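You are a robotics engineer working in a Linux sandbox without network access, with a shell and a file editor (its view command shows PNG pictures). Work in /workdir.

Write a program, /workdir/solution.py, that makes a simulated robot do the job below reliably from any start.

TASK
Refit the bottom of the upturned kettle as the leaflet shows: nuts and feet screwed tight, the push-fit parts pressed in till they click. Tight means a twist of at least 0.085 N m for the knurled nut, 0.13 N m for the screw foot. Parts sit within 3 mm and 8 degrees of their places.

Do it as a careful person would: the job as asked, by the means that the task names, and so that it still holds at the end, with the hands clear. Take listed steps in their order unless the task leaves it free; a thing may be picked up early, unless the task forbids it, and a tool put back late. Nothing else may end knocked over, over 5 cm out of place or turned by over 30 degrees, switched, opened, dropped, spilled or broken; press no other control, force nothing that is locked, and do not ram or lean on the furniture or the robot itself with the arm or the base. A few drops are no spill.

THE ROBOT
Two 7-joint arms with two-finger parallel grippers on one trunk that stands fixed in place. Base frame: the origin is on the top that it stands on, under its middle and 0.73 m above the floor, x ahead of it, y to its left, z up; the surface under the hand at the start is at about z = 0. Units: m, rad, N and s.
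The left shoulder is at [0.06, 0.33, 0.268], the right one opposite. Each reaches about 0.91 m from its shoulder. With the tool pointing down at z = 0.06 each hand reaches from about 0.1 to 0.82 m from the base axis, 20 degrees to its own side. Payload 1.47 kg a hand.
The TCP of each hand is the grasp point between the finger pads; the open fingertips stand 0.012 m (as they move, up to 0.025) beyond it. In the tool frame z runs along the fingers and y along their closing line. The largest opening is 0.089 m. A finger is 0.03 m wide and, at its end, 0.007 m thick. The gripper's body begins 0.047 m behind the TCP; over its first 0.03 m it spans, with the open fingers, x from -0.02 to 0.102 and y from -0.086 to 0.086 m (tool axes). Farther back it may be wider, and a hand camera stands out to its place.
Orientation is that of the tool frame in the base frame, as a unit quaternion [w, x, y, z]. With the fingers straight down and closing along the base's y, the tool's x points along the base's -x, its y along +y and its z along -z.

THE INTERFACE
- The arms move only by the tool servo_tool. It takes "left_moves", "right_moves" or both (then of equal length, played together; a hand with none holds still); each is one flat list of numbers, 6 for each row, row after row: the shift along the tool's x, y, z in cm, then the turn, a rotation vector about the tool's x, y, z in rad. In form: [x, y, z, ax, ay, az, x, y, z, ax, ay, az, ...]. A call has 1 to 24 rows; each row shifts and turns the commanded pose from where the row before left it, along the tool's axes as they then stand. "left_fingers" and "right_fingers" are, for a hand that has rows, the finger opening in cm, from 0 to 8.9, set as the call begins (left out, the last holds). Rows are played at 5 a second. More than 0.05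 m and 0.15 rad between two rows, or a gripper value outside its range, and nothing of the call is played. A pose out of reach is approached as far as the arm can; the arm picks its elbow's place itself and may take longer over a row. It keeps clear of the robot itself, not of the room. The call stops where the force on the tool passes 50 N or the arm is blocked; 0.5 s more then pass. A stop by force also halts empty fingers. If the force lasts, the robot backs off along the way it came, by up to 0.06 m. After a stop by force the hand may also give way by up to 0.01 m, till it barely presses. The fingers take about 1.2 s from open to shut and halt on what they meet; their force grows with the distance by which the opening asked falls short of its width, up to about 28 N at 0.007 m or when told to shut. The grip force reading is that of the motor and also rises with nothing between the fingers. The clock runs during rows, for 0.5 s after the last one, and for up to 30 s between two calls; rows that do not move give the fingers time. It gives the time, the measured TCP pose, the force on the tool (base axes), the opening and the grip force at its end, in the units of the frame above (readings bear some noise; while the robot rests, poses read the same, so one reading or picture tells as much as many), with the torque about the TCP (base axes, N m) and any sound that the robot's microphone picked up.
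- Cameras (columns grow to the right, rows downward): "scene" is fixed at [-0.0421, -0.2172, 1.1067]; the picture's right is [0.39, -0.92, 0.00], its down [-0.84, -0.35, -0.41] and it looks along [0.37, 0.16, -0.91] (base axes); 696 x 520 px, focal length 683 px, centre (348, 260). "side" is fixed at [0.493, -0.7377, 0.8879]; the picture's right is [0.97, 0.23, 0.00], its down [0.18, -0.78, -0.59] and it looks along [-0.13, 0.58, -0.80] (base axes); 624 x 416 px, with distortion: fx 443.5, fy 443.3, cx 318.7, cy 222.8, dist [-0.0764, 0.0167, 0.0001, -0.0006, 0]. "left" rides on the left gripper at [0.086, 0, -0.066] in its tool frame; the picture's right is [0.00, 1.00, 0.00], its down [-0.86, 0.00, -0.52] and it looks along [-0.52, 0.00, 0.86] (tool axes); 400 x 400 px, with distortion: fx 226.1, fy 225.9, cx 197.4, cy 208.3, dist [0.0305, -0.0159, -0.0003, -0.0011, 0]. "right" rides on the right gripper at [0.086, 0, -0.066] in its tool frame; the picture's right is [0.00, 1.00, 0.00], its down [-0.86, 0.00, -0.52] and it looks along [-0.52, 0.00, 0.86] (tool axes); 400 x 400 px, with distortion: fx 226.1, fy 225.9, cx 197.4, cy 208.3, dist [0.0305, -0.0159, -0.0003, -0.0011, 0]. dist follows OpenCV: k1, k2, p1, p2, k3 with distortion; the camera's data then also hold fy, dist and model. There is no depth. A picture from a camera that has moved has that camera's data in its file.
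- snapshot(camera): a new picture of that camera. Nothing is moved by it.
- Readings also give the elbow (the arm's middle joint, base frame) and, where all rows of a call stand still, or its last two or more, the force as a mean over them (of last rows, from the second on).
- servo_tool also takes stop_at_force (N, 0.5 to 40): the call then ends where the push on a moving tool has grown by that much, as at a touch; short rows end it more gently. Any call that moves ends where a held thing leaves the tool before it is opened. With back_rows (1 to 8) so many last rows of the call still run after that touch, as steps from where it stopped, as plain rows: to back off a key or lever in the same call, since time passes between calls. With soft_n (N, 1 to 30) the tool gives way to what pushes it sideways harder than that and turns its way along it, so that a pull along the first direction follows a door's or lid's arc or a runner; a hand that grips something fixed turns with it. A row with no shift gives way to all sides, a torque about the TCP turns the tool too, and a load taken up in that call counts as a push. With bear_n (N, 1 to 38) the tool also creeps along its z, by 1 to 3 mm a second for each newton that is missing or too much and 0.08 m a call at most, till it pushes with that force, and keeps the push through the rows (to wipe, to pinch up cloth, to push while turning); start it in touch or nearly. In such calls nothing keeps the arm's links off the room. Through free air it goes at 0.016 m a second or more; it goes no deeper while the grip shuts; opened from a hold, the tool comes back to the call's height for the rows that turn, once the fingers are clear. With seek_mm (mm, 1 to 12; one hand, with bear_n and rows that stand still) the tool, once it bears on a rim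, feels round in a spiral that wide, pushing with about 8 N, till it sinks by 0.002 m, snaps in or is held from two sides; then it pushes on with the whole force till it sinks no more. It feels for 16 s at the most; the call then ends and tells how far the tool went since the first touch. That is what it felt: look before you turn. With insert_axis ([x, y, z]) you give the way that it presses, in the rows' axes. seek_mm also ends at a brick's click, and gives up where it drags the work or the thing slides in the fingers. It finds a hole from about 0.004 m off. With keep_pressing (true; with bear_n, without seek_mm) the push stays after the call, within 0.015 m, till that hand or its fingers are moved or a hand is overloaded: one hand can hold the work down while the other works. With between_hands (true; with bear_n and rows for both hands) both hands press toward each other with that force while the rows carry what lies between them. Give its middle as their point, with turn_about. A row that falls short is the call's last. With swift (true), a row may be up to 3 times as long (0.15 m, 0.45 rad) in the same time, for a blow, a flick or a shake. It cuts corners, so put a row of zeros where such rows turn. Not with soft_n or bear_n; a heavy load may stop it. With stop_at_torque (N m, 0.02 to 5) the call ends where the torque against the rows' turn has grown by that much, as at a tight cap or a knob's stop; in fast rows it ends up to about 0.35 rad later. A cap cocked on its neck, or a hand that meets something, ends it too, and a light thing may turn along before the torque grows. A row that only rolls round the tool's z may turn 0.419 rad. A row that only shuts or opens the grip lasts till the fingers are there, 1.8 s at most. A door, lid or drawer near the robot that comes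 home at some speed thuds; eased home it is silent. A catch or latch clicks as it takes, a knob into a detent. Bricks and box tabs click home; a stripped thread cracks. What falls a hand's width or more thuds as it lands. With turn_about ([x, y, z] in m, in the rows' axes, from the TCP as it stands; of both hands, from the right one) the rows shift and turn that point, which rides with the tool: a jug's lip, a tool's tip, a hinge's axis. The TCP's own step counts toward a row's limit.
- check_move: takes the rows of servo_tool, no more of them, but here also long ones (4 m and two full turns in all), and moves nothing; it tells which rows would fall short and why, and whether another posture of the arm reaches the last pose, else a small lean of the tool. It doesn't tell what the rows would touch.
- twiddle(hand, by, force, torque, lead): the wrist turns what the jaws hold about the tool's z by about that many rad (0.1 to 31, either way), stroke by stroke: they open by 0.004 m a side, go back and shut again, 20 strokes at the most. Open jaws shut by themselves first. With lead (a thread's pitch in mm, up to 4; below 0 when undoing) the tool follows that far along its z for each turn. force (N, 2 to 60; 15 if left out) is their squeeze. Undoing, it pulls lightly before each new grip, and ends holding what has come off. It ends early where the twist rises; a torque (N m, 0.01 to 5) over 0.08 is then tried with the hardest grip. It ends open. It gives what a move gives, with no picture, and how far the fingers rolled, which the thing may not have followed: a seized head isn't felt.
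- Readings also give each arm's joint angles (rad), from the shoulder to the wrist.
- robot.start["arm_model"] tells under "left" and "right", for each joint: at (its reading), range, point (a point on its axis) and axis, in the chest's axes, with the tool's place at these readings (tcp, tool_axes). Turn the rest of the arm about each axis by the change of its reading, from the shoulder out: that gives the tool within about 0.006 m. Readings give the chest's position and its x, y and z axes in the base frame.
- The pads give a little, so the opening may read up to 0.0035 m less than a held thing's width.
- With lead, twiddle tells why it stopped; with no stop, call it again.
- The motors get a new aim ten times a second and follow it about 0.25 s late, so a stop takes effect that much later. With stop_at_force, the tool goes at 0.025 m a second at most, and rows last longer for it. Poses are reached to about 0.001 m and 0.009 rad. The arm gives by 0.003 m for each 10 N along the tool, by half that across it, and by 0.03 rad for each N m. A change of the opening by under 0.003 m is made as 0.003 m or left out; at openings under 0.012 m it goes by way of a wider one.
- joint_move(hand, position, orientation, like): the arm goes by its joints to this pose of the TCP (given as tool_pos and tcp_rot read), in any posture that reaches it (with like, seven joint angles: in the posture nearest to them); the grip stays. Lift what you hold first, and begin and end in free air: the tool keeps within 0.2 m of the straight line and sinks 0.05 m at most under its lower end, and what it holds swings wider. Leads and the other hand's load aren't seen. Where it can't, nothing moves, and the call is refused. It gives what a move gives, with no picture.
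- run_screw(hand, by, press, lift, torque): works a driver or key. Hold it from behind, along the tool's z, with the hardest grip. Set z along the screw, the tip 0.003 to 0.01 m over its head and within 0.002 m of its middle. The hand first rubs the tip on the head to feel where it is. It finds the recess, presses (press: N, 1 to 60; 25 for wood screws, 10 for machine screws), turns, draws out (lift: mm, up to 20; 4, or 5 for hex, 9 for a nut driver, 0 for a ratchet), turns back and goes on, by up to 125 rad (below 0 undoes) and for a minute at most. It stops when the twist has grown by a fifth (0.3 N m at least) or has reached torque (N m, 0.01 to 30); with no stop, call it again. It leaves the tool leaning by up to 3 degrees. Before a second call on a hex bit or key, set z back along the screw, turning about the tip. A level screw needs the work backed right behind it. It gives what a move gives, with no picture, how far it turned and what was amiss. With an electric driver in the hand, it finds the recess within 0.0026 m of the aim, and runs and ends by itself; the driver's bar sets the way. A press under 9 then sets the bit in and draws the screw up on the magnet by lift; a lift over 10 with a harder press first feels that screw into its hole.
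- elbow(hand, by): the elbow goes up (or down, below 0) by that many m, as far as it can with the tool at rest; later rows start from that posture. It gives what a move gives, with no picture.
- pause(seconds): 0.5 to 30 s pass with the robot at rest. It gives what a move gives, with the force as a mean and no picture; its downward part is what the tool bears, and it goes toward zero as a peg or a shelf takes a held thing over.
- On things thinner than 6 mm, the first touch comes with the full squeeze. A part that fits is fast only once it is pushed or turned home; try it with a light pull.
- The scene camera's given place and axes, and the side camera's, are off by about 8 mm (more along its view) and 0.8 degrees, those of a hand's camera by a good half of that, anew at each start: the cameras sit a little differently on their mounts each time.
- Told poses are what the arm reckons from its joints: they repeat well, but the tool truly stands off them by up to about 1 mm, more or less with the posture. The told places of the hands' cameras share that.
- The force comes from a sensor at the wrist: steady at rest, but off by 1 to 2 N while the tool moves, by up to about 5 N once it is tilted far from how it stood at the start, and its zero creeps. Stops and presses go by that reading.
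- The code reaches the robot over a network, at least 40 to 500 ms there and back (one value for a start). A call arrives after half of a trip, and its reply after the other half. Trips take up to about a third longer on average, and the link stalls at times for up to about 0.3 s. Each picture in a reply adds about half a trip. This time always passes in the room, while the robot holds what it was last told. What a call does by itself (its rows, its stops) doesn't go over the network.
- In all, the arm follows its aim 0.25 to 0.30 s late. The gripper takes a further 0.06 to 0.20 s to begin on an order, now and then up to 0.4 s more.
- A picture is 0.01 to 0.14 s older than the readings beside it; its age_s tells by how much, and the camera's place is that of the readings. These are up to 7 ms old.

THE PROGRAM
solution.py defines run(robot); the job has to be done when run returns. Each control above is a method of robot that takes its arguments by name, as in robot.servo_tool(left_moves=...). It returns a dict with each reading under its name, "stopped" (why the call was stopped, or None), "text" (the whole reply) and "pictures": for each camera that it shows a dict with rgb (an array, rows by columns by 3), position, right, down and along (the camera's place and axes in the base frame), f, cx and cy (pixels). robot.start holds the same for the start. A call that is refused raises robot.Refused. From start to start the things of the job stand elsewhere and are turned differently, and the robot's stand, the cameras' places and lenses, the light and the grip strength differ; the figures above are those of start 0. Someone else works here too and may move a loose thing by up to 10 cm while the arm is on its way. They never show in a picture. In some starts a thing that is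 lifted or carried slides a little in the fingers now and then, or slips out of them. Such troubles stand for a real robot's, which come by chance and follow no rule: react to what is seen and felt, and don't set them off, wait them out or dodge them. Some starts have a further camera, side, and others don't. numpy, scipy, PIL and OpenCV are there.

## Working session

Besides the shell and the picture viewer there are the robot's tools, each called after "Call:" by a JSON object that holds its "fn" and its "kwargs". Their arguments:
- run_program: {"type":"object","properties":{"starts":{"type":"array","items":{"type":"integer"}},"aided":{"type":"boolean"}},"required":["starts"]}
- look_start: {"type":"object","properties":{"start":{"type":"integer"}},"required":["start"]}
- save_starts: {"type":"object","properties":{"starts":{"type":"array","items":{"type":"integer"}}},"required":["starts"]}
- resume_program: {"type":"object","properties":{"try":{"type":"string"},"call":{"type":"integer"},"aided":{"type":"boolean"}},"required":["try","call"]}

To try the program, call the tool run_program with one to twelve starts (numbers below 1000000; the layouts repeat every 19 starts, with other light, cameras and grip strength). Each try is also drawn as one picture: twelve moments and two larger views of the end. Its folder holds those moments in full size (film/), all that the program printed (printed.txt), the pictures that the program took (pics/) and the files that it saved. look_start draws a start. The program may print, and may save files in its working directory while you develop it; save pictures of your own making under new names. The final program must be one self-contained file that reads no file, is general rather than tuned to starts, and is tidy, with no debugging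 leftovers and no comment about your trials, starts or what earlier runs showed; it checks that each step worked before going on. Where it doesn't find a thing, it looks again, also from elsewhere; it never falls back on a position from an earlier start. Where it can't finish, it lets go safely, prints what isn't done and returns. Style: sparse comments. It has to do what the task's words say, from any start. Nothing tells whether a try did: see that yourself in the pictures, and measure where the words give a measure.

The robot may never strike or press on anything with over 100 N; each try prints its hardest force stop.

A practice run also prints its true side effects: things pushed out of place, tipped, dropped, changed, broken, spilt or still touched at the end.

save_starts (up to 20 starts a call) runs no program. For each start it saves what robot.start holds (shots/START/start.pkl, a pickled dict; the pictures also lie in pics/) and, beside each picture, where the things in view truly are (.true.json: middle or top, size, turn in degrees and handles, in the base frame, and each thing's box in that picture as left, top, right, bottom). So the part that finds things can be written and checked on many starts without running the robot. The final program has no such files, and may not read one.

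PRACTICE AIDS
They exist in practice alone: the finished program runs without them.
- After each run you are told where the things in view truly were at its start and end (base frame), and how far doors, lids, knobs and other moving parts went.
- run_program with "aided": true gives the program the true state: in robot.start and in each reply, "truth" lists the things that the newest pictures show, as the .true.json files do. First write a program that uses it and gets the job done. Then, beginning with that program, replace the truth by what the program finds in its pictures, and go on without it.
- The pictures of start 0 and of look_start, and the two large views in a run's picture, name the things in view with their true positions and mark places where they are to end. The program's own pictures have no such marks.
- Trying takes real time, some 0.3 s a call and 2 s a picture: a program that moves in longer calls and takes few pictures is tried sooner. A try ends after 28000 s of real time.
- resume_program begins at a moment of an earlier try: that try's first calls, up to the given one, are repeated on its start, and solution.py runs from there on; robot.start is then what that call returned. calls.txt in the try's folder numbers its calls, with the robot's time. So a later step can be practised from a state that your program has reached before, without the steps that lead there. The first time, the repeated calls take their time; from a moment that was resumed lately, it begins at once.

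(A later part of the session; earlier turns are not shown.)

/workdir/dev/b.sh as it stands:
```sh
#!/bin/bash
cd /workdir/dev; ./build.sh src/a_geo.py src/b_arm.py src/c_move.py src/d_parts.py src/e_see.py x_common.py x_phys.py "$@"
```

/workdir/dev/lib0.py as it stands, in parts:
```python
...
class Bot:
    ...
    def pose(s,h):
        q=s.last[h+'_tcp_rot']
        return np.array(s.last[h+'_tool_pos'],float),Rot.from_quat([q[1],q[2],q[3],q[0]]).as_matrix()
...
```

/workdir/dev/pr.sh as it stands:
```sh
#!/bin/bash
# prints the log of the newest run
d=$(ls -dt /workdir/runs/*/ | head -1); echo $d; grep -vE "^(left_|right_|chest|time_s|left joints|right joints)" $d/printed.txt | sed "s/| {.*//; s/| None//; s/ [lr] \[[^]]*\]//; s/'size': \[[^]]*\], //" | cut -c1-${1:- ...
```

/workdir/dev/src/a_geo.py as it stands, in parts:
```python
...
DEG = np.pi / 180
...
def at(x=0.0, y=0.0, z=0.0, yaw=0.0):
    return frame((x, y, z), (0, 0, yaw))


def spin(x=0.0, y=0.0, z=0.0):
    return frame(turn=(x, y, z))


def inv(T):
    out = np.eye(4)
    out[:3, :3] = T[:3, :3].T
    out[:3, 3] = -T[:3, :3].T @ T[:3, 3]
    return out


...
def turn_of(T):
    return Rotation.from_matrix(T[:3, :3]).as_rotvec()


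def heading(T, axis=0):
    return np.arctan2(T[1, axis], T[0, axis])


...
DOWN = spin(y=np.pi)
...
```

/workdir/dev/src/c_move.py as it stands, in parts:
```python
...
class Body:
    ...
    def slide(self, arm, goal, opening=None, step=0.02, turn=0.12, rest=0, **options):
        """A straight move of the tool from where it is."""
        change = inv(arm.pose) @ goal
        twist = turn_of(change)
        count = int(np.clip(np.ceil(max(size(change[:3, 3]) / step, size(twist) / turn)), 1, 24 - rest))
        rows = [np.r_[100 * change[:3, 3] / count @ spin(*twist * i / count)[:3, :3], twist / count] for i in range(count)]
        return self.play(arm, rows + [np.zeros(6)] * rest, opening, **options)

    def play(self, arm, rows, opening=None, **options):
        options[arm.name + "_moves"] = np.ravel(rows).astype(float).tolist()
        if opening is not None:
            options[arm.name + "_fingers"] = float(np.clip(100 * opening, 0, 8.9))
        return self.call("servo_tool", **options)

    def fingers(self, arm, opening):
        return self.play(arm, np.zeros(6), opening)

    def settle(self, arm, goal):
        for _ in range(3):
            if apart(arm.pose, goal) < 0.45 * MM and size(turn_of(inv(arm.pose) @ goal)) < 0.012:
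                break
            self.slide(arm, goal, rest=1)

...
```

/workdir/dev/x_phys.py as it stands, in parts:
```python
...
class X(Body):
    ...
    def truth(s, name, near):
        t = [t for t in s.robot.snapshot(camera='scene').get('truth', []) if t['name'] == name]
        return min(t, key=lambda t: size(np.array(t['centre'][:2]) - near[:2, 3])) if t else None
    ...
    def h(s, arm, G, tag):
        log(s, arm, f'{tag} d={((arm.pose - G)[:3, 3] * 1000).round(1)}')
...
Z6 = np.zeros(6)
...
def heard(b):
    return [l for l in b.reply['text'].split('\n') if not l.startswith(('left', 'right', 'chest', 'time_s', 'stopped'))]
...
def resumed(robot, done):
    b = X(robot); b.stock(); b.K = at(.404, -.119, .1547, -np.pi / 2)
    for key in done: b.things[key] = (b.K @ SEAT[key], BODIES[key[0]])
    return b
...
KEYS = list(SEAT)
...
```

Call:
{"fn": "resume_program", "kwargs": {"try": "014_start0", "call": 666, "aided": true}}

```text
start 0: the program ran to its end; ended at 712 s after 32 calls; force stops 0; side effects: kb control is still touched; picture: runs/015_start0/film.png
truly, at the start (base frame, m): thermal cut-out middle [0.341, 0.034, 0.007], turned 96.0 degrees; kettle control middle [0.505, 0.136, 0.015], turned -36.0 degrees; ceramic spacer middle [0.23, 0.23, 0.007], turned 144.0 degrees; ceramic spacer middle [0.296, -0.007, 0.007], turned 106.0 degrees; steam pipe middle [0.4, 0.036, 0.013], turned -5.0 degrees; coupler seal middle [0.18, -0.408, 0.006], turned -16.0 degrees; bottom cover middle [0.434, -0.388, 0.022], turned 106.0 degrees; knurled nut middle [0.601, -0.087, 0.006], turned -82.0 degrees; knurled nut middle [0.229, 0.173, 0.006], turned 2.0 degrees; red link middle [0.459, 0.261, 0.006], turned 6.0 degrees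; blue link middle [0.329, 0.298, 0.006], turned 57.0 degrees; pilot light middle [0.111, -0.103, 0.006], turned 177.0 degrees; switch arm middle [0.394, 0.155, 0.005], turned -126.0 degrees; switch paddle middle [0.14, 0.134, 0.006], turned 155.0 degrees; screw foot middle [0.442, 0.061, 0.007], turned 136.0 degrees; screw foot middle [0.546, -0.153, 0.007], turned -35.0 degrees
truly, at the end (base frame, m): kettle control middle [0.403, -0.121, 0.182], turned -88.0 degrees; steam pipe middle [0.383, -0.151, 0.177], turned -19.0 degrees; coupler seal middle [0.18, -0.408, 0.006], turned -16.0 degrees; bottom cover middle [0.434, -0.388, 0.022], turned 106.0 degrees; knurled nut middle [0.368, -0.121, 0.181], turned 23.0 degrees; knurled nut middle [0.229, 0.173, 0.006], turned 2.0 degrees; red link middle [0.388, -0.091, 0.166], turned -88.0 degrees; blue link middle [0.418, -0.091, 0.166], turned -89.0 degrees; pilot light middle [0.425, -0.151, 0.166], turned -43.0 degrees; switch arm middle [0.394, 0.155, 0.005], turned -126.0 degrees; switch paddle middle [0.14, 0.134, 0.006], turned 155.0 degrees; screw foot middle [0.442, 0.061, 0.007], turned 136.0 degrees; screw foot middle [0.546, -0.153, 0.007], turned -35.0 degrees; screw foot middle [0.257, -0.121, 0.007], turned 26.0 degrees; vent cap middle [0.285, -0.068, 0.007], turned 108.0 degrees; kettle body middle [0.404, -0.143, 0.106], turned -89.0 degrees
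22.   200.7] w 14.1 g 27.5 F [-0.4  1.4 -1.1] M [ 0.03  0.   -0.02] | None | {"right joints allow a turn about the tool's z of": [1.92, -5.061]}
    [] None
back yaw 123 nut [0.369, -0.121, 0.181] -74.0 0 d=[-0.4 -0.1 -2.9] 682.6 r [ 367.6 -121.7  200.4] w 20.0 g 0.0 F [ 0.  -0.3 -0.8] M [0.04 0.01 0.  ] | None | {"right joints allow a turn about the tool's z of": [3.142, -4.014]}
shut yaw 123 nut [0.369, -0.121, 0.181] -74.0 0 d=[-0.5 -0.4 -3. ] 684.0 r [ 367.5 -122.   200.3] w 13.3 g 28.5 F [-0.2 -0.4 -1. ] M [ 0.05 -0.01  0.01] | None | {"right joints allow a turn about the tool's z of": [3.142, -4.014]}
turn yaw 56 nut [0.369, -0.122, 0.181] -143.0 0 d=[-0.3  0.4 -3.3] 685.5 r [ 367.7 -121.2  200. ] w 13.3 g 28.7 F [-2.7  0.9  3.2] M [0.   0.05 0.01] | None | {"right joints allow a turn about the tool's z of": [1.92, -5.061]}
    [] None
back yaw 123 nut [0.369, -0.122, 0.181] -143.0 0 d=[-0.8 -0.5 -5.1] 688.3 r [ 367.2 -122.1  198.2] w 20.4 g 0.1 F [-0.1 -0.2 -0.8] M [0.03 0.   0.  ] | None | {"right joints allow a turn about the tool's z of": [3.142, -4.014]}
shut yaw 123 nut [0.369, -0.122, 0.181] -143.0 0 d=[-0.7 -0.9 -6. ] 689.9 r [ 367.3 -122.5  197.3] w 14.1 g 28.5 F [-0.2 -0.1 -0.8] M [0.02 0.01 0.01] | None | {"right joints allow a turn about the tool's z of": [3.142, -4.014]}
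turn yaw 56 nut [0.369, -0.122, 0.181] 150.0 0 d=[-0.3  0.5 -6.2] 691.5 r [ 367.7 -121.1  197.1] w 14.1 g 27.3 F [-3.1  1.   3.2] M [0.14 0.08 0.  ] | None | {"right joints allow a turn about the tool's z of": [1.92, -4.363]}
    [] None
back yaw 124 nut [0.369, -0.122, 0.181] 150.0 0 d=[ 0.2 -0.6 -6.6] 694.6 r [ 368.2 -122.2  196.7] w 19.6 g 0.5 F [ 0.9 -0.5  3.2] M [ 0.   -0.04 -0.03] | None | {"right joints allow a turn about the tool's z of": [3.142, -3.84]}
twiddle yaw 61 nut [0.369, -0.122, 0.181] 86.0 0 d=[ 0.1 -0.1 -6.5] 702.0 r [ 368.1 -121.7  196.8] w 20.0 g 0.1 F [ 0.2  0.  -0.3] M [-0.02  0.02 -0.01] | None | {'fingers rolled': 1.1, 'strokes': 2}
    ['fingers rolled: 1.1', 'strokes: 2'] None
back yaw 123 nut [0.369, -0.122, 0.181] 86.0 0 d=[ 0.2 -0.4 -6.4] 704.2 r [ 368.2 -122.   196.9] w 20.0 g 0.0 F [ 0.  -0.1 -0.9] M [-0.01  0.01 -0.01] | None | {"right joints allow a turn about the tool's z of": [3.84, -3.142]}
twiddle yaw 60 nut [0.368, -0.121, 0.181] 23.0 0 d=[-0.1  0.1 -6.3] 711.6 r [ 367.9 -121.5  197. ] w 21.5 g 0.1 F [ 0.  -0.3 -0.6] M [ 0.03 -0.01 -0.01] | None | {'fingers rolled': 1.1, 'strokes': 2}
    ['fingers rolled: 1.1', 'strokes: 2'] None
```

```bash
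cd /workdir && dev/pr.sh 400
```

```text
/workdir/runs/015_start0/
begin yaw 61 nut [0.369, -0.122, 0.182] -7.0 0 d=[0. 0. 0.] 673.8 w 12.9 g 28.0 F [-0.8  0.1  4.4] M [0.   0.02 0.  ]  
back yaw 123 nut [0.369, -0.122, 0.182] -7.0 0 d=[-0.5 -0.2 -2.8] 677.2 w 20.4 g 0.1 F [ 0.  -0.1 -0.9] M [0.01 0.02 0.  ]  
shut yaw 123 nut [0.369, -0.121, 0.182] -7.0 0 d=[-0.5 -0.3 -2.9] 678.9 w 14.1 g 27.9 F [ 0.  -0.2 -0.9] M [ 0.01 -0.01  0.  ]  
turn yaw 56 nut [0.369, -0.122, 0.182] -74.0 0 d=[-0.2 -0.4 -2.6] 680.2 w 14.1 g 27.5 F [-0.4  1.4 -1.1] M [ 0.03  0.   -0.02]  
    [] None
back yaw 123 nut [0.369, -0.121, 0.181] -74.0 0 d=[-0.4 -0.1 -2.9] 682.6 w 20.0 g 0.0 F [ 0.  -0.3 -0.8] M [0.04 0.01 0.  ]  
shut yaw 123 nut [0.369, -0.121, 0.181] -74.0 0 d=[-0.5 -0.4 -3. ] 684.0 w 13.3 g 28.5 F [-0.2 -0.4 -1. ] M [ 0.05 -0.01  0.01]  
turn yaw 56 nut [0.369, -0.122, 0.181] -143.0 0 d=[-0.3  0.4 -3.3] 685.5 w 13.3 g 28.7 F [-2.7  0.9  3.2] M [0.   0.05 0.01]  
    [] None
back yaw 123 nut [0.369, -0.122, 0.181] -143.0 0 d=[-0.8 -0.5 -5.1] 688.3 w 20.4 g 0.1 F [-0.1 -0.2 -0.8] M [0.03 0.   0.  ]  
shut yaw 123 nut [0.369, -0.122, 0.181] -143.0 0 d=[-0.7 -0.9 -6. ] 689.9 w 14.1 g 28.5 F [-0.2 -0.1 -0.8] M [0.02 0.01 0.01]  
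turn yaw 56 nut [0.369, -0.122, 0.181] 150.0 0 d=[-0.3  0.5 -6.2] 691.5 w 14.1 g 27.3 F [-3.1  1.   3.2] M [0.14 0.08 0.  ]  
    [] None
back yaw 124 nut [0.369, -0.122, 0.181] 150.0 0 d=[ 0.2 -0.6 -6.6] 694.6 w 19.6 g 0.5 F [ 0.9 -0.5  3.2] M [ 0.   -0.04 -0.03]  
twiddle yaw 61 nut [0.369, -0.122, 0.181] 86.0 0 d=[ 0.1 -0.1 -6.5] 702.0 w 20.0 g 0.1 F [ 0.2  0.  -0.3] M [-0.02  0.02 -0.01]  
    ['fingers rolled: 1.1', 'strokes: 2'] None
back yaw 123 nut [0.369, -0.122, 0.181] 86.0 0 d=[ 0.2 -0.4 -6.4] 704.2 w 20.0 g 0.0 F [ 0.  -0.1 -0.9] M [-0.01  0.01 -0.01]  
twiddle yaw 60 nut [0.368, -0.121, 0.181] 23.0 0 d=[-0.1  0.1 -6.3] 711.6 w 21.5 g 0.1 F [ 0.  -0.3 -0.6] M [ 0.03 -0.01 -0.01]  
    ['fingers rolled: 1.1', 'strokes: 2'] None
```

```bash
cd /workdir && tail -1 runs/015_start0/calls.txt && cat > dev/x8.py <<'EOF'

def text(b): print('   ', [l for l in heard(b)], b.reply['stopped']) if heard(b) or b.reply['stopped'] else 0
def run(robot):
    b = resumed(robot, KEYS[:8]); arm = b.arms[1]; key = ('knurled nut', 1)
    G = arm.pose.copy(); K0 = heading(b.K)
    def tr(tag):
        t = b.truth(key[0], G); b.h(arm, G, f'{tag} yaw {heading(inv(b.K) @ arm.pose) / DEG:.0f} nut {t["foot_top_z"]} {t["yaw"]}')
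    for k in range(40):
        z = .0017 - k * .00015
        T = at(*G[:2, 3], G[2, 3] + max(z, -.0007), K0 + 123 * DEG + np.pi) @ DOWN
        ch = inv(arm.pose) @ T; tw = turn_of(ch)
        rows = [Z6] + [np.r_[100 * ch[:3, 3] / 3 @ spin(*tw * i / 3)[:3, :3], tw / 3] * (1, 1, 1, 0, 0, 1) for i in range(3)]
        t0 = b.reply['time_s']; b.play(arm, rows, .021); t1 = b.reply['time_s']
        b.play(arm, [Z6] + [[0, 0, 0, 0, 0, .39]] * 3, 0, stop_at_torque=.05); t2 = b.reply['time_s']; stopped = b.reply['stopped']; text(b)
        (tr if k % 3 == 0 or stopped else lambda t: b.h(arm, G, t))(f'turn{k} {t1 - t0:.1f} {t2 - t1:.1f}')
        if stopped: break
    b.fingers(arm, .021); b.slide(arm, T, turn=.4); b.fingers(arm, 0); tr('regrip')
    for k in range(30):
        b.play(arm, [0, 0, 0, 0, 0, .035]); (tr if k % 3 == 0 else lambda t: b.h(arm, G, t))('slow'); text(b)
EOF
dev/b.sh x8.py
```

```text
698 711.8 s snapshot
907 /workdir/solution.py
```

Call:
{"fn": "resume_program", "kwargs": {"try": "015_start0", "call": 698, "aided": true}}

```text
start 0: the program ran to its end; ended at 750 s after 50 calls; force stops 0; side effects: kb nut0 is still touched; picture: runs/016_start0/film.png
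truly, at the start (base frame, m): thermal cut-out middle [0.341, 0.034, 0.007], turned 96.0 degrees; kettle control middle [0.505, 0.136, 0.015], turned -36.0 degrees; ceramic spacer middle [0.23, 0.23, 0.007], turned 144.0 degrees; ceramic spacer middle [0.296, -0.007, 0.007], turned 106.0 degrees; steam pipe middle [0.4, 0.036, 0.013], turned -5.0 degrees; coupler seal middle [0.18, -0.408, 0.006], turned -16.0 degrees; bottom cover middle [0.434, -0.388, 0.022], turned 106.0 degrees; knurled nut middle [0.601, -0.087, 0.006], turned -82.0 degrees; knurled nut middle [0.229, 0.173, 0.006], turned 2.0 degrees; red link middle [0.459, 0.261, 0.006], turned 6.0 degrees; blue link middle [0.329, 0.298, 0.006], turned 57.0 degrees; pilot light middle [0.111, -0.103, 0.006], turned 177.0 degrees; switch arm middle [0.394, 0.155, 0.005], turned -126.0 degrees; switch paddle middle [0.14, 0.134, 0.006], turned 155.0 degrees; screw foot middle [0.442, 0.061, 0.007], turned 136.0 degrees; screw foot middle [0.546, -0.153, 0.007], turned -35.0 degrees
truly, at the end (base frame, m): kettle control middle [0.403, -0.12, 0.183], turned -88.0 degrees; steam pipe middle [0.384, -0.15, 0.177], turned -20.0 degrees; coupler seal middle [0.18, -0.408, 0.006], turned -16.0 degrees; bottom cover middle [0.434, -0.388, 0.022], turned 106.0 degrees; knurled nut middle [0.368, -0.121, 0.181], turned -155.0 degrees; knurled nut middle [0.229, 0.173, 0.006], turned 2.0 degrees; red link middle [0.388, -0.091, 0.166], turned -88.0 degrees; blue link middle [0.418, -0.09, 0.166], turned -89.0 degrees; pilot light middle [0.425, -0.151, 0.166], turned -43.0 degrees; switch arm middle [0.394, 0.155, 0.005], turned -126.0 degrees; switch paddle middle [0.14, 0.134, 0.006], turned 155.0 degrees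; screw foot middle [0.442, 0.061, 0.007], turned 136.0 degrees; screw foot middle [0.546, -0.153, 0.007], turned -35.0 degrees; screw foot middle [0.257, -0.121, 0.007], turned 26.0 degrees; vent cap middle [0.285, -0.068, 0.007], turned 108.0 degrees; kettle body middle [0.404, -0.143, 0.106], turned -89.0 degrees
21.4  198.4] w 14.1 g 27.5 F [ 0.   0.  -0.9] M [ 0.    0.02 -0.01] | None | {"right joints allow a turn about the tool's z of": [3.142, -3.84]}
slow yaw 85 nut [0.175, 0.186] -133.0 d=[ 0.1 -0.1  1.6] 739.7 r [ 368.  -121.4  198.4] w 14.1 g 27.5 F [-0.2 -0.1 -0.8] M [0.03 0.   0.  ] | None | {"right joints allow a turn about the tool's z of": [3.142, -3.84]}
slow d=[ 0.1 -0.1  1.6] 740.7 r [ 368.  -121.4  198.4] w 14.1 g 28.8 F [-0.1  0.  -0.7] M [ 0.    0.01 -0.01] | None | {"right joints allow a turn about the tool's z of": [3.142, -3.84]}
slow d=[ 0.1 -0.1  1.6] 741.6 r [ 368.  -121.4  198.4] w 14.1 g 28.2 F [ 0.  -0.2 -0.8] M [0.03 0.02 0.  ] | None | {"right joints allow a turn about the tool's z of": [2.967, -3.84]}
slow yaw 79 nut [0.175, 0.186] -139.0 d=[ 0.1 -0.1  1.6] 742.4 r [ 368.  -121.4  198.4] w 14.1 g 28.0 F [-0.2 -0.2 -0.5] M [0.03 0.   0.  ] | None | {"right joints allow a turn about the tool's z of": [2.967, -4.014]}
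slow d=[ 0.  -0.1  1.6] 743.4 r [ 367.9 -121.4  198.4] w 14.1 g 27.7 F [ 0.  -0.2 -0.7] M [0.02 0.01 0.  ] | None | {"right joints allow a turn about the tool's z of": [2.967, -4.014]}
slow d=[ 0.  -0.1  1.6] 744.2 r [ 367.9 -121.4  198.4] w 14.1 g 28.1 F [ 0.  -0.1 -0.8] M [ 0.01  0.03 -0.01] | None | {"right joints allow a turn about the tool's z of": [2.967, -4.014]}
slow yaw 73 nut [0.175, 0.186] -145.0 d=[ 0.  -0.1  1.6] 745.1 r [ 367.9 -121.4  198.4] w 14.1 g 27.8 F [ 0.1 -0.3 -0.7] M [0.03 0.02 0.  ] | None | {"right joints allow a turn about the tool's z of": [2.967, -4.014]}
slow d=[ 0.  -0.1  1.6] 746.1 r [ 367.9 -121.4  198.4] w 14.1 g 28.2 F [ 0.2 -0.2 -0.6] M [0.01 0.03 0.  ] | None | {"right joints allow a turn about the tool's z of": [2.793, -4.014]}
slow d=[ 0.  -0.1  1.6] 746.9 r [ 367.9 -121.4  198.4] w 14.1 g 28.4 F [ 0.3 -0.2 -0.7] M [0.01 0.04 0.01] | None | {"right joints allow a turn about the tool's z of": [2.793, -4.189]}
slow yaw 67 nut [0.175, 0.186] -151.0 d=[ 0.  -0.1  1.6] 747.7 r [ 367.9 -121.4  198.4] w 14.1 g 28.0 F [ 0.1 -0.4 -0.7] M [0.06 0.02 0.  ] | None | {"right joints allow a turn about the tool's z of": [2.793, -4.189]}
slow d=[ 0.1 -0.1  1.6] 748.7 r [ 368.  -121.4  198.4] w 14.1 g 27.9 F [ 0.  -0.2 -0.8] M [0.02 0.02 0.01] | None | {"right joints allow a turn about the tool's z of": [2.793, -4.189]}
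slow d=[ 0.  -0.1  1.5] 749.6 r [ 367.9 -121.4  198.3] w 14.1 g 28.0 F [ 0.2 -0.2 -0.9] M [0.02 0.03 0.01] | None | {"right joints allow a turn about the tool's z of": [2.793, -4.189]}
```

```bash
cd /workdir && dev/pr.sh 200
```

```text
/workdir/runs/016_start0/
turn0 1.4 1.9 yaw 56 nut [0.175, 0.186] -44.0 d=[ 0.1 -0.3  1.3] 715.1 w 13.7 g 28.7 F [ 0.1  0.4 -0.7] M [-0.01  0.05 -0.02]  
    [] stopped in row 4 (right hand): the torque grew by the amount asked; the commanded pose is now the measured one
turn1 1.8 1.9 yaw 71 nut [0.175, 0.186] -96.0 d=[ 0.  -0.3  1.6] 718.8 w 13.7 g 28.1 F [ 0.1 -0.3 -0.9] M [0.05 0.01 0.01] | stopped in row 4 (right hand): the torque grew by the amount asked; the com
regrip yaw 123 nut [0.175, 0.186] -95.0 d=[ 0.1 -0.2  1.7] 722.9 w 14.1 g 27.5 F [-0.1  0.  -0.9] M [-0.01 -0.01  0.  ]  
slow yaw 121 nut [0.175, 0.186] -98.0 d=[ 0.1 -0.2  1.7] 723.8 w 14.1 g 27.9 F [ 0.  -0.3 -0.9] M [0.02 0.02 0.01]  
slow d=[ 0.1 -0.1  1.7] 724.8 w 14.1 g 27.6 F [ 0.1 -0.1 -0.8] M [0.   0.03 0.  ]  
slow d=[ 0.1 -0.1  1.7] 725.6 w 14.1 g 28.0 F [ 0.  -0.1 -0.8] M [ 0.    0.02 -0.01]  
slow yaw 115 nut [0.175, 0.186] -103.0 d=[ 0.1 -0.1  1.7] 726.5 w 14.1 g 28.1 F [-0.1 -0.3 -0.8] M [0.03 0.02 0.  ]  
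slow d=[ 0.1 -0.1  1.6] 727.5 w 14.1 g 28.0 F [-0.1 -0.1 -0.8] M [ 0.02 -0.01  0.  ]  
slow d=[ 0.1 -0.1  1.6] 728.3 w 14.1 g 28.0 F [-0.2 -0.2 -0.7] M [0.03 0.   0.  ]  
slow yaw 109 nut [0.175, 0.186] -109.0 d=[ 0.1 -0.1  1.6] 729.2 w 14.1 g 27.9 F [ 0.2  0.  -0.8] M [-0.01  0.03  0.  ]  
slow d=[ 0.1 -0.1  1.6] 730.2 w 14.1 g 27.8 F [ 0.1 -0.2 -0.8] M [-0.01  0.02  0.  ]  
slow d=[ 0.1 -0.1  1.6] 731.0 w 14.1 g 27.8 F [ 0.1 -0.3 -0.8] M [0.02 0.02 0.  ]  
slow yaw 103 nut [0.175, 0.186] -115.0 d=[ 0.1 -0.1  1.6] 731.8 w 14.1 g 28.1 F [ 0.1 -0.1 -0.8] M [0.   0.03 0.  ]  
slow d=[ 0.1 -0.1  1.6] 732.8 w 14.1 g 27.7 F [-0.1 -0.1 -0.8] M [-0.01  0.    0.01]  
slow d=[ 0.1 -0.1  1.6] 733.6 w 14.1 g 27.5 F [-0.2 -0.1 -0.7] M [0. 0. 0.]  
slow yaw 97 nut [0.175, 0.186] -121.0 d=[ 0.1 -0.1  1.6] 734.5 w 14.1 g 27.5 F [-0.1 -0.4 -0.7] M [ 0.04  0.   -0.01]  
slow d=[ 0.1 -0.1  1.6] 735.4 w 14.1 g 27.4 F [ 0.  -0.3 -0.7] M [0.02 0.01 0.  ]  
slow d=[ 0.1 -0.1  1.6] 736.3 w 14.1 g 27.8 F [-0.1 -0.2 -0.7] M [ 0.02 -0.01  0.01]  
slow yaw 91 nut [0.175, 0.186] -127.0 d=[ 0.1 -0.1  1.6] 737.1 w 14.1 g 28.1 F [-0.1 -0.1 -1. ] M [ 0.02  0.   -0.01]  
slow d=[ 0.1 -0.1  1.6] 738.1 w 14.1 g 28.1 F [ 0.   0.  -0.8] M [ 0.01  0.03 -0.01]  
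slow d=[ 0.1 -0.1  1.6] 738.9 w 14.1 g 27.5 F [ 0.   0.  -0.9] M [ 0.    0.02 -0.01]  
slow yaw 85 nut [0.175, 0.186] -133.0 d=[ 0.1 -0.1  1.6] 739.7 w 14.1 g 27.5 F [-0.2 -0.1 -0.8] M [0.03 0.   0.  ]  
slow d=[ 0.1 -0.1  1.6] 740.7 w 14.1 g 28.8 F [-0.1  0.  -0.7] M [ 0.    0.01 -0.01]  
slow d=[ 0.1 -0.1  1.6] 741.6 w 14.1 g 28.2 F [ 0.  -0.2 -0.8] M [0.03 0.02 0.  ]  
slow yaw 79 nut [0.175, 0.186] -139.0 d=[ 0.1 -0.1  1.6] 742.4 w 14.1 g 28.0 F [-0.2 -0.2 -0.5] M [0.03 0.   0.  ]  
slow d=[ 0.  -0.1  1.6] 743.4 w 14.1 g 27.7 F [ 0.  -0.2 -0.7] M [0.02 0.01 0.  ]  
slow d=[ 0.  -0.1  1.6] 744.2 w 14.1 g 28.1 F [ 0.  -0.1 -0.8] M [ 0.01  0.03 -0.01]  
slow yaw 73 nut [0.175, 0.186] -145.0 d=[ 0.  -0.1  1.6] 745.1 w 14.1 g 27.8 F [ 0.1 -0.3 -0.7] M [0.03 0.02 0.  ]  
slow d=[ 0.  -0.1  1.6] 746.1 w 14.1 g 28.2 F [ 0.2 -0.2 -0.6] M [0.01 0.03 0.  ]  
slow d=[ 0.  -0.1  1.6] 746.9 w 14.1 g 28.4 F [ 0.3 -0.2 -0.7] M [0.01 0.04 0.01]  
slow yaw 67 nut [0.175, 0.186] -151.0 d=[ 0.  -0.1  1.6] 747.7 w 14.1 g 28.0 F [ 0.1 -0.4 -0.7] M [0.06 0.02 0.  ]  
slow d=[ 0.1 -0.1  1.6] 748.7 w 14.1 g 27.9 F [ 0.  -0.2 -0.8] M [0.02 0.02 0.01]  
slow d=[ 0.  -0.1  1.5] 749.6 w 14.1 g 28.0 F [ 0.2 -0.2 -0.9] M [0.02 0.03 0.01]  
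```

```bash
cd /workdir && tail -1 runs/016_start0/calls.txt && cat > dev/x8.py <<'EOF'

def text(b): print('   ', [l for l in heard(b)], b.reply['stopped']) if heard(b) else 0
def run(robot):
    b = resumed(robot, KEYS[:8]); arm = b.arms[1]; key = ('knurled nut', 1)
    G = arm.pose.copy(); K0 = heading(b.K)
    def tr(tag):
        t = b.truth(key[0], G); b.h(arm, G, f'{tag} yaw {heading(inv(b.K) @ arm.pose) / DEG:.0f} nut {t["foot_top_z"]} {t["yaw"]}')
    n = 0
    for k in range(34):
        T = at(*G[:2, 3], G[2, 3] - min(k * .00012, .002), K0 + 123 * DEG + np.pi) @ DOWN
        ch = inv(arm.pose) @ T; tw = turn_of(ch)
        rows = [Z6] + [np.r_[100 * ch[:3, 3] / 3 @ spin(*tw * i / 3)[:3, :3], tw / 3] * (1, 1, 1, 0, 0, 1) for i in range(3)]
        b.play(arm, rows, .021); b.fingers(arm, 0); m = arm.torque[2]
        b.play(arm, [[0, 0, 0.005, 0, 0, .39]] * 3, stop_at_torque=.06); stopped = b.reply['stopped']; text(b)
        (tr if k % 3 == 0 or stopped else lambda t: b.h(arm, G, t))(f'turn{k} {m}')
        if stopped:
            b.play(arm, [0, 0, 0, 0, 0, .05]); b.h(arm, G, 'check')
            if arm.torque[2] - m > .04: break
    b.fingers(arm, .021); b.slide(arm, T, turn=.4); b.fingers(arm, 0); tr('regrip')
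    for k in range(24):
        b.play(arm, [0, 0, 0, 0, 0, .045]); (tr if k % 2 == 0 else lambda t: b.h(arm, G, t))('slow'); text(b)
EOF
dev/b.sh x8.py
```

```text
748 749.6 s servo_tool
909 /workdir/solution.py
```

Call:
{"fn": "resume_program", "kwargs": {"try": "016_start0", "call": 748, "aided": true}}

```text
start 0: the program ran to its end; ended at 910 s after 147 calls; force stops 0; side effects: kb control is still touched; kb nut0 is still touched; picture: runs/017_start0/film.png
truly, at the start (base frame, m): thermal cut-out middle [0.341, 0.034, 0.007], turned 96.0 degrees; kettle control middle [0.505, 0.136, 0.015], turned -36.0 degrees; ceramic spacer middle [0.23, 0.23, 0.007], turned 144.0 degrees; ceramic spacer middle [0.296, -0.007, 0.007], turned 106.0 degrees; steam pipe middle [0.4, 0.036, 0.013], turned -5.0 degrees; coupler seal middle [0.18, -0.408, 0.006], turned -16.0 degrees; bottom cover middle [0.434, -0.388, 0.022], turned 106.0 degrees; knurled nut middle [0.601, -0.087, 0.006], turned -82.0 degrees; knurled nut middle [0.229, 0.173, 0.006], turned 2.0 degrees; red link middle [0.459, 0.261, 0.006], turned 6.0 degrees; blue link middle [0.329, 0.298, 0.006], turned 57.0 degrees; pilot light middle [0.111, -0.103, 0.006], turned 177.0 degrees; switch arm middle [0.394, 0.155, 0.005], turned -126.0 degrees; switch paddle middle [0.14, 0.134, 0.006], turned 155.0 degrees; screw foot middle [0.442, 0.061, 0.007], turned 136.0 degrees; screw foot middle [0.546, -0.153, 0.007], turned -35.0 degrees
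truly, at the end (base frame, m): kettle control middle [0.403, -0.12, 0.182], turned -89.0 degrees; steam pipe middle [0.384, -0.15, 0.177], turned -19.0 degrees; coupler seal middle [0.18, -0.408, 0.006], turned -16.0 degrees; bottom cover middle [0.434, -0.388, 0.022], turned 106.0 degrees; knurled nut middle [0.368, -0.121, 0.178], turned 107.0 degrees; knurled nut middle [0.229, 0.173, 0.006], turned 2.0 degrees; red link middle [0.387, -0.091, 0.166], turned -87.0 degrees; blue link middle [0.417, -0.09, 0.166], turned -88.0 degrees; pilot light middle [0.425, -0.151, 0.166], turned -42.0 degrees; switch arm middle [0.394, 0.155, 0.005], turned -126.0 degrees; switch paddle middle [0.14, 0.134, 0.006], turned 155.0 degrees; screw foot middle [0.442, 0.061, 0.007], turned 136.0 degrees; screw foot middle [0.546, -0.153, 0.007], turned -35.0 degrees; screw foot middle [0.257, -0.121, 0.007], turned 26.0 degrees; vent cap middle [0.285, -0.068, 0.007], turned 108.0 degrees; kettle body middle [0.404, -0.142, 0.106], turned -89.0 degrees
.  ] | None | {"right joints allow a turn about the tool's z of": [3.142, -3.665]}
slow yaw 89 nut [0.172, 0.183] 135.0 d=[ 0.5 -0.1 -1.1] 899.5 r [ 368.3 -121.2  197. ] w 14.1 g 28.1 F [-0.2 -0.8  2.7] M [0.04 0.03 0.02] | None | {"right joints allow a turn about the tool's z of": [3.142, -3.665]}
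slow d=[ 0.5 -0.1 -1.1] 900.5 r [ 368.3 -121.2  197. ] w 14.1 g 28.0 F [-0.2 -0.8  2.6] M [0.03 0.02 0.02] | None | {"right joints allow a turn about the tool's z of": [3.142, -3.84]}
slow yaw 84 nut [0.172, 0.183] 130.0 d=[ 0.5 -0.1 -1.2] 901.5 r [ 368.3 -121.2  196.9] w 14.1 g 28.2 F [-0.4 -0.9  2.7] M [ 0.01 -0.03  0.02] | None | {"right joints allow a turn about the tool's z of": [3.142, -3.84]}
slow d=[ 0.5 -0.1 -1.2] 902.5 r [ 368.3 -121.2  196.9] w 14.1 g 28.5 F [-0.1 -0.8  2.6] M [0.02 0.03 0.03] | None | {"right joints allow a turn about the tool's z of": [2.967, -3.84]}
slow yaw 79 nut [0.172, 0.183] 125.0 d=[ 0.5 -0.1 -1.2] 903.4 r [ 368.3 -121.2  196.9] w 14.1 g 28.1 F [-0.2 -1.   2.7] M [0.06 0.   0.03] | None | {"right joints allow a turn about the tool's z of": [2.967, -3.84]}
slow d=[ 0.5 -0.1 -1.2] 904.4 r [ 368.3 -121.2  196.9] w 14.1 g 27.9 F [-0.2 -0.7  2.9] M [0.02 0.03 0.03] | None | {"right joints allow a turn about the tool's z of": [2.967, -4.014]}
slow yaw 74 nut [0.172, 0.183] 120.0 d=[ 0.5 -0.1 -1.2] 905.2 r [ 368.3 -121.2  196.9] w 14.1 g 27.9 F [-0.5 -0.8  2.9] M [ 0.03 -0.01  0.03] | None | {"right joints allow a turn about the tool's z of": [2.967, -4.014]}
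slow d=[ 0.5 -0.1 -1.2] 906.2 r [ 368.3 -121.2  196.9] w 14.1 g 28.1 F [ 0.  -0.7  2.6] M [0.03 0.04 0.03] | None | {"right joints allow a turn about the tool's z of": [2.793, -4.014]}
slow yaw 69 nut [0.172, 0.183] 115.0 d=[ 0.5 -0.2 -1.2] 907.1 r [ 368.3 -121.3  196.9] w 14.1 g 27.7 F [-0.3 -0.7  2.8] M [0.04 0.02 0.03] | None | {"right joints allow a turn about the tool's z of": [2.793, -4.189]}
slow d=[ 0.5 -0.2 -1.2] 908.2 r [ 368.3 -121.3  196.9] w 14.1 g 27.8 F [-0.6 -0.4  2.7] M [ 0.03 -0.01  0.04] | None | {"right joints allow a turn about the tool's z of": [2.793, -4.189]}
slow yaw 64 nut [0.172, 0.183] 109.0 d=[ 0.5 -0.2 -1.2] 909.0 r [ 368.3 -121.3  196.9] w 14.1 g 27.9 F [-0.4 -0.7  2.6] M [0.06 0.01 0.04] | None | {"right joints allow a turn about the tool's z of": [2.793, -4.189]}
slow d=[ 0.5 -0.2 -1.2] 910.1 r [ 368.3 -121.3  196.9] w 14.1 g 28.4 F [ 0.  -0.7  2.7] M [0.07 0.03 0.04] | None | {"right joints allow a turn about the tool's z of": [2.618, -4.189]}
```

```bash
cd /workdir && dev/pr.sh 160
```

```text
/workdir/runs/017_start0/
turn0 0.0 yaw 56 nut [0.175, 0.186] 138.0 d=[0.2 0.  0.1] 753.9 w 14.1 g 27.8 F [ 0.1 -0.2 -0.9] M [ 0.01  0.03 -0.01]  
turn1 -0.02 d=[ 0.1  0.1 -0.2] 758.5 w 13.3 g 27.8 F [-0.7 -0.6  1.9] M [-0.02  0.    0.01]  
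turn2 0.0 d=[-0.1  0.1  0. ] 762.6 w 14.1 g 27.7 F [-0.2 -0.4  2.3] M [0. 0. 0.]  
turn3 -0.02 yaw 56 nut [0.175, 0.186] -59.0 d=[-0.6  0.1 -1.3] 767.0 w 13.3 g 27.5 F [ 0.   0.7 -0.9] M [-0.02 -0.01 -0.02]  
turn4 0.0 yaw 100 nut [0.175, 0.186] -82.0 d=[ 1.  -0.1 -0.6] 771.5 w 14.1 g 26.9 F [-0.5  0.2 -0.9] M [-0.08 -0.01  0.01] | stopped in row 3 (right hand): the 
check d=[ 0.9  0.  -0.7] 772.5 w 14.1 g 27.9 F [-0.1  0.1 -0.7] M [0.   0.04 0.01]  
turn5 -0.03 d=[-0.5  0.  -0.9] 777.0 w 13.3 g 28.3 F [-0.2  1.2 -0.7] M [ 0.01  0.02 -0.02]  
turn6 -0.01 yaw 56 nut [0.174, 0.185] 143.0 d=[ 0.6 -0.1 -0.9] 781.3 w 14.1 g 28.1 F [-0.3  0.1 -0.7] M [ 0.01 -0.02 -0.02]  
turn7 -0.02 yaw 88 nut [0.174, 0.185] 109.0 d=[-0.6  0.2 -0.8] 785.7 w 13.3 g 27.3 F [-0.7 -0.9 -0.3] M [0.04 0.   0.  ] | stopped in row 3 (right hand): the to
check d=[-0.6  0.3 -0.8] 786.7 w 13.3 g 28.0 F [ 0.1 -0.9 -0.9] M [0.03 0.02 0.  ]  
turn8 0.01 d=[-0.1  0.4 -1.1] 791.4 w 13.3 g 27.3 F [-0.4  0.  -0.6] M [0.03 0.02 0.  ]  
turn9 0.0 yaw 56 nut [0.174, 0.185] -29.0 d=[ 0.2  0.  -1. ] 796.1 w 14.1 g 28.2 F [-1.1 -0.3  1.7] M [0.02 0.04 0.02]  
turn10 0.0 d=[ 0.1 -0.1 -1. ] 800.8 w 13.3 g 28.0 F [ 0.2 -0.2  2.9] M [0.02 0.02 0.02]  
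turn11 0.0 yaw 80 nut [0.174, 0.185] -103.0 d=[ 0.1  0.1 -1.2] 805.4 w 14.1 g 27.4 F [ 0.4 -0.4  0.7] M [0.09 0.   0.01] | stopped in row 3 (right hand): the to
check d=[ 0.1  0.1 -1.2] 806.4 w 14.1 g 28.6 F [ 0.2 -0.3 -0.3] M [0.05 0.   0.02]  
turn12 0.01 yaw 56 nut [0.174, 0.185] -173.0 d=[ 0.3  0.4 -1.1] 810.8 w 14.1 g 27.7 F [-1.1 -0.9  1.9] M [0.03 0.01 0.01]  
turn13 -0.01 yaw 60 nut [0.174, 0.185] 124.0 d=[ 0.   0.3 -1.2] 815.8 w 13.3 g 27.9 F [-0.5 -0.3  0.6] M [ 0.04 -0.02  0.  ] | stopped in row 3 (right hand): th
check d=[ 0.   0.3 -1.2] 816.8 w 13.3 g 27.7 F [ 0.2  0.  -0.5] M [0.02 0.02 0.02]  
turn14 -0.01 yaw 78 nut [0.173, 0.184] 77.0 d=[ 0.5 -0.5 -1.2] 821.5 w 14.1 g 28.3 F [0.5 0.1 0. ] M [0.02 0.02 0.01] | stopped in row 3 (right hand): the torqu
check d=[ 0.5 -0.5 -1.2] 822.6 w 14.1 g 28.3 F [ 0.2 -0.1 -0.6] M [0.03 0.02 0.02]  
turn15 -0.01 yaw 56 nut [0.173, 0.184] 6.0 d=[ 0.5 -0.3 -1. ] 827.4 w 14.1 g 27.9 F [ 1.2 -2.5  3. ] M [0.03 0.   0.02]  
turn16 -0.02 yaw 95 nut [0.173, 0.184] -18.0 d=[ 0.9 -0.3 -1.4] 832.7 w 12.9 g 27.6 F [ 1.5 -0.4 -0.3] M [0.03 0.02 0.  ] | stopped in row 3 (right hand): the t
check d=[ 1.1 -0.3 -1.5] 833.7 w 12.9 g 27.9 F [ 0.8  0.2 -0.7] M [-0.04  0.02  0.01]  
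turn17 -0.01 yaw 66 nut [0.173, 0.184] -78.0 d=[ 0.3 -0.2 -1.3] 838.6 w 13.7 g 27.5 F [ 0.6 -1.1 -0.2] M [ 0.05 -0.03 -0.01] | stopped in row 3 (right hand): th
check d=[ 0.3 -0.2 -1.3] 839.6 w 13.7 g 27.5 F [ 0.1 -0.6 -0.5] M [ 0.02 -0.02  0.01]  
turn18 -0.02 yaw 56 nut [0.173, 0.184] -147.0 d=[ 0.5 -0.2 -1.2] 844.5 w 12.9 g 28.3 F [ 0.7 -2.4  2.7] M [0.01 0.01 0.01]  
turn19 0.0 d=[ 0.5 -0.3 -1.3] 849.5 w 14.1 g 28.0 F [ 1.7 -2.4  4.1] M [ 0.02 -0.02  0.03]  
turn20 0.0 yaw 105 nut [0.173, 0.184] 129.0 d=[ 0.5  0.  -1.2] 854.9 w 13.3 g 24.7 F [ 1.  -0.5  0.1] M [ 0.05 -0.04  0.01] | stopped in row 2 (right hand): the
check d=[ 0.5  0.  -1.2] 855.9 w 13.3 g 24.7 F [ 0.6 -0.1 -0.5] M [0.03 0.04 0.01]  
turn21 -0.01 yaw 56 nut [0.173, 0.184] 60.0 d=[ 0.3 -0.3 -1.2] 860.5 w 14.1 g 27.6 F [ 1.4 -2.   2.7] M [0.03 0.02 0.04]  
turn22 -0.01 yaw 83 nut [0.173, 0.184] 16.0 d=[ 0.3 -0.2 -1.3] 866.2 w 13.3 g 25.0 F [ 1.6 -0.3  0.2] M [ 0.05 -0.02  0.01] | stopped in row 3 (right hand): the
check d=[ 0.4 -0.3 -1.3] 867.2 w 12.9 g 25.0 F [-0.1 -1.   0.4] M [0.05 0.   0.01]  
turn23 0.01 d=[ 0.3 -0.5 -1.3] 872.0 w 12.9 g 28.1 F [ 0.3 -2.2  3.1] M [ 0.07 -0.08  0.04]  
turn24 -0.02 yaw 57 nut [0.172, 0.184] -122.0 d=[ 0.4  0.  -1.2] 876.7 w 14.1 g 27.5 F [ 1.5 -2.6  4. ] M [0.02 0.02 0.03]  
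turn25 -0.02 yaw 58 nut [0.172, 0.183] 171.0 d=[ 0.7 -0.5 -1.3] 882.9 w 12.9 g 25.5 F [ 1.3 -0.9  0.2] M [ 0.05 -0.03  0.01] | stopped in row 3 (right hand): th
check d=[ 0.7 -0.5 -1.3] 883.8 w 12.9 g 25.8 F [ 0.7 -0.2 -0.5] M [0.03 0.06 0.04]  
regrip yaw 123 nut [0.172, 0.183] 169.0 d=[ 0.5  0.  -1.1] 887.5 w 14.1 g 28.5 F [-0.2 -1.   2.5] M [0.04 0.05 0.  ]  
slow yaw 120 nut [0.172, 0.183] 166.0 d=[ 0.5  0.  -1.1] 888.5 w 14.1 g 27.7 F [-0.2 -1.   2.4] M [0.02 0.04 0.  ]  
slow d=[ 0.5  0.  -1.1] 889.5 w 14.1 g 28.2 F [-0.4 -1.   2.5] M [0.03 0.02 0.01]  
slow yaw 115 nut [0.172, 0.183] 161.0 d=[ 0.5  0.  -1.1] 890.3 w 14.1 g 28.4 F [-0.5 -0.7  2.5] M [0.02 0.02 0.  ]  
slow d=[ 0.5  0.  -1.1] 891.3 w 14.1 g 27.8 F [-0.6 -0.8  2.4] M [0.05 0.01 0.01]  
slow yaw 110 nut [0.172, 0.183] 156.0 d=[ 0.5  0.  -1.1] 892.1 w 14.1 g 28.2 F [-0.1 -0.5  2.4] M [0.01 0.   0.01]  
slow d=[ 0.5  0.  -1.1] 893.1 w 14.1 g 28.1 F [ 0.  -0.6  2.5] M [0.05 0.05 0.01]  
slow yaw 105 nut [0.172, 0.183] 151.0 d=[ 0.5 -0.1 -1.1] 893.9 w 14.1 g 28.0 F [-0.3 -0.5  2.5] M [0.03 0.02 0.01]  
slow d=[ 0.5 -0.1 -1.1] 894.9 w 14.1 g 28.2 F [-0.3 -0.7  2.5] M [0.07 0.04 0.01]  
slow yaw 100 nut [0.172, 0.183] 145.0 d=[ 0.5 -0.1 -1.1] 895.8 w 14.1 g 27.8 F [-0.3 -0.6  2.7] M [0.04 0.04 0.02]  
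slow d=[ 0.5 -0.1 -1.1] 896.9 w 14.1 g 28.3 F [-0.3 -0.6  2.5] M [0.05 0.03 0.02]  
slow yaw 95 nut [0.172, 0.183] 140.0 d=[ 0.5 -0.1 -1.1] 897.7 w 14.1 g 28.1 F [-0.3 -0.7  2.7] M [0.03 0.03 0.  ]  
slow d=[ 0.5 -0.1 -1.1] 898.7 w 14.1 g 27.9 F [-0.1 -0.8  2.5] M [0.05 0.05 0.  ]  
slow yaw 89 nut [0.172, 0.183] 135.0 d=[ 0.5 -0.1 -1.1] 899.5 w 14.1 g 28.1 F [-0.2 -0.8  2.7] M [0.04 0.03 0.02]  
slow d=[ 0.5 -0.1 -1.1] 900.5 w 14.1 g 28.0 F [-0.2 -0.8  2.6] M [0.03 0.02 0.02]  
slow yaw 84 nut [0.172, 0.183] 130.0 d=[ 0.5 -0.1 -1.2] 901.5 w 14.1 g 28.2 F [-0.4 -0.9  2.7] M [ 0.01 -0.03  0.02]  
slow d=[ 0.5 -0.1 -1.2] 902.5 w 14.1 g 28.5 F [-0.1 -0.8  2.6] M [0.02 0.03 0.03]  
slow yaw 79 nut [0.172, 0.183] 125.0 d=[ 0.5 -0.1 -1.2] 903.4 w 14.1 g 28.1 F [-0.2 -1.   2.7] M [0.06 0.   0.03]  
slow d=[ 0.5 -0.1 -1.2] 904.4 w 14.1 g 27.9 F [-0.2 -0.7  2.9] M [0.02 0.03 0.03]  
slow yaw 74 nut [0.172, 0.183] 120.0 d=[ 0.5 -0.1 -1.2] 905.2 w 14.1 g 27.9 F [-0.5 -0.8  2.9] M [ 0.03 -0.01  0.03]  
slow d=[ 0.5 -0.1 -1.2] 906.2 w 14.1 g 28.1 F [ 0.  -0.7  2.6] M [0.03 0.04 0.03]  
slow yaw 69 nut [0.172, 0.183] 115.0 d=[ 0.5 -0.2 -1.2] 907.1 w 14.1 g 27.7 F [-0.3 -0.7  2.8] M [0.04 0.02 0.03]  
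slow d=[ 0.5 -0.2 -1.2] 908.2 w 14.1 g 27.8 F [-0.6 -0.4  2.7] M [ 0.03 -0.01  0.04]  
slow yaw 64 nut [0.172, 0.183] 109.0 d=[ 0.5 -0.2 -1.2] 909.0 w 14.1 g 27.9 F [-0.4 -0.7  2.6] M [0.06 0.01 0.04]  
slow d=[ 0.5 -0.2 -1.2] 910.1 w 14.1 g 28.4 F [ 0.  -0.7  2.7] M [0.07 0.03 0.04]  
```

```bash
cd /workdir && tail -1 runs/017_start0/calls.txt && cat > dev/x8.py <<'EOF'

def text(b): print('   ', [l for l in heard(b)], b.reply['stopped']) if heard(b) else 0
def run(robot):
    b = resumed(robot, KEYS[:8]); arm = b.arms[1]; key = ('knurled nut', 1)
    G = arm.pose.copy(); K0 = heading(b.K)
    def tr(tag):
        t = b.truth(key[0], G); b.h(arm, G, f'{tag} yaw {heading(inv(b.K) @ arm.pose) / DEG:.0f} nut {t["foot_top_z"]} {t["yaw"]}')
    T = at(*G[:2, 3], .2003, K0 + 123 * DEG + np.pi) @ DOWN
    for n in range(4):
        b.fingers(arm, .021); b.slide(arm, T, turn=.4); b.settle(arm, T); b.fingers(arm, 0); tr('regrip')
        for k in range(12):
            b.play(arm, [0, 0, 0, 0, 0, .097]); (tr if k % 2 == 0 else lambda t: b.h(arm, G, t))('slow'); text(b)
EOF
dev/b.sh x8.py
```

```text
895 910.1 s servo_tool
900 /workdir/solution.py
```

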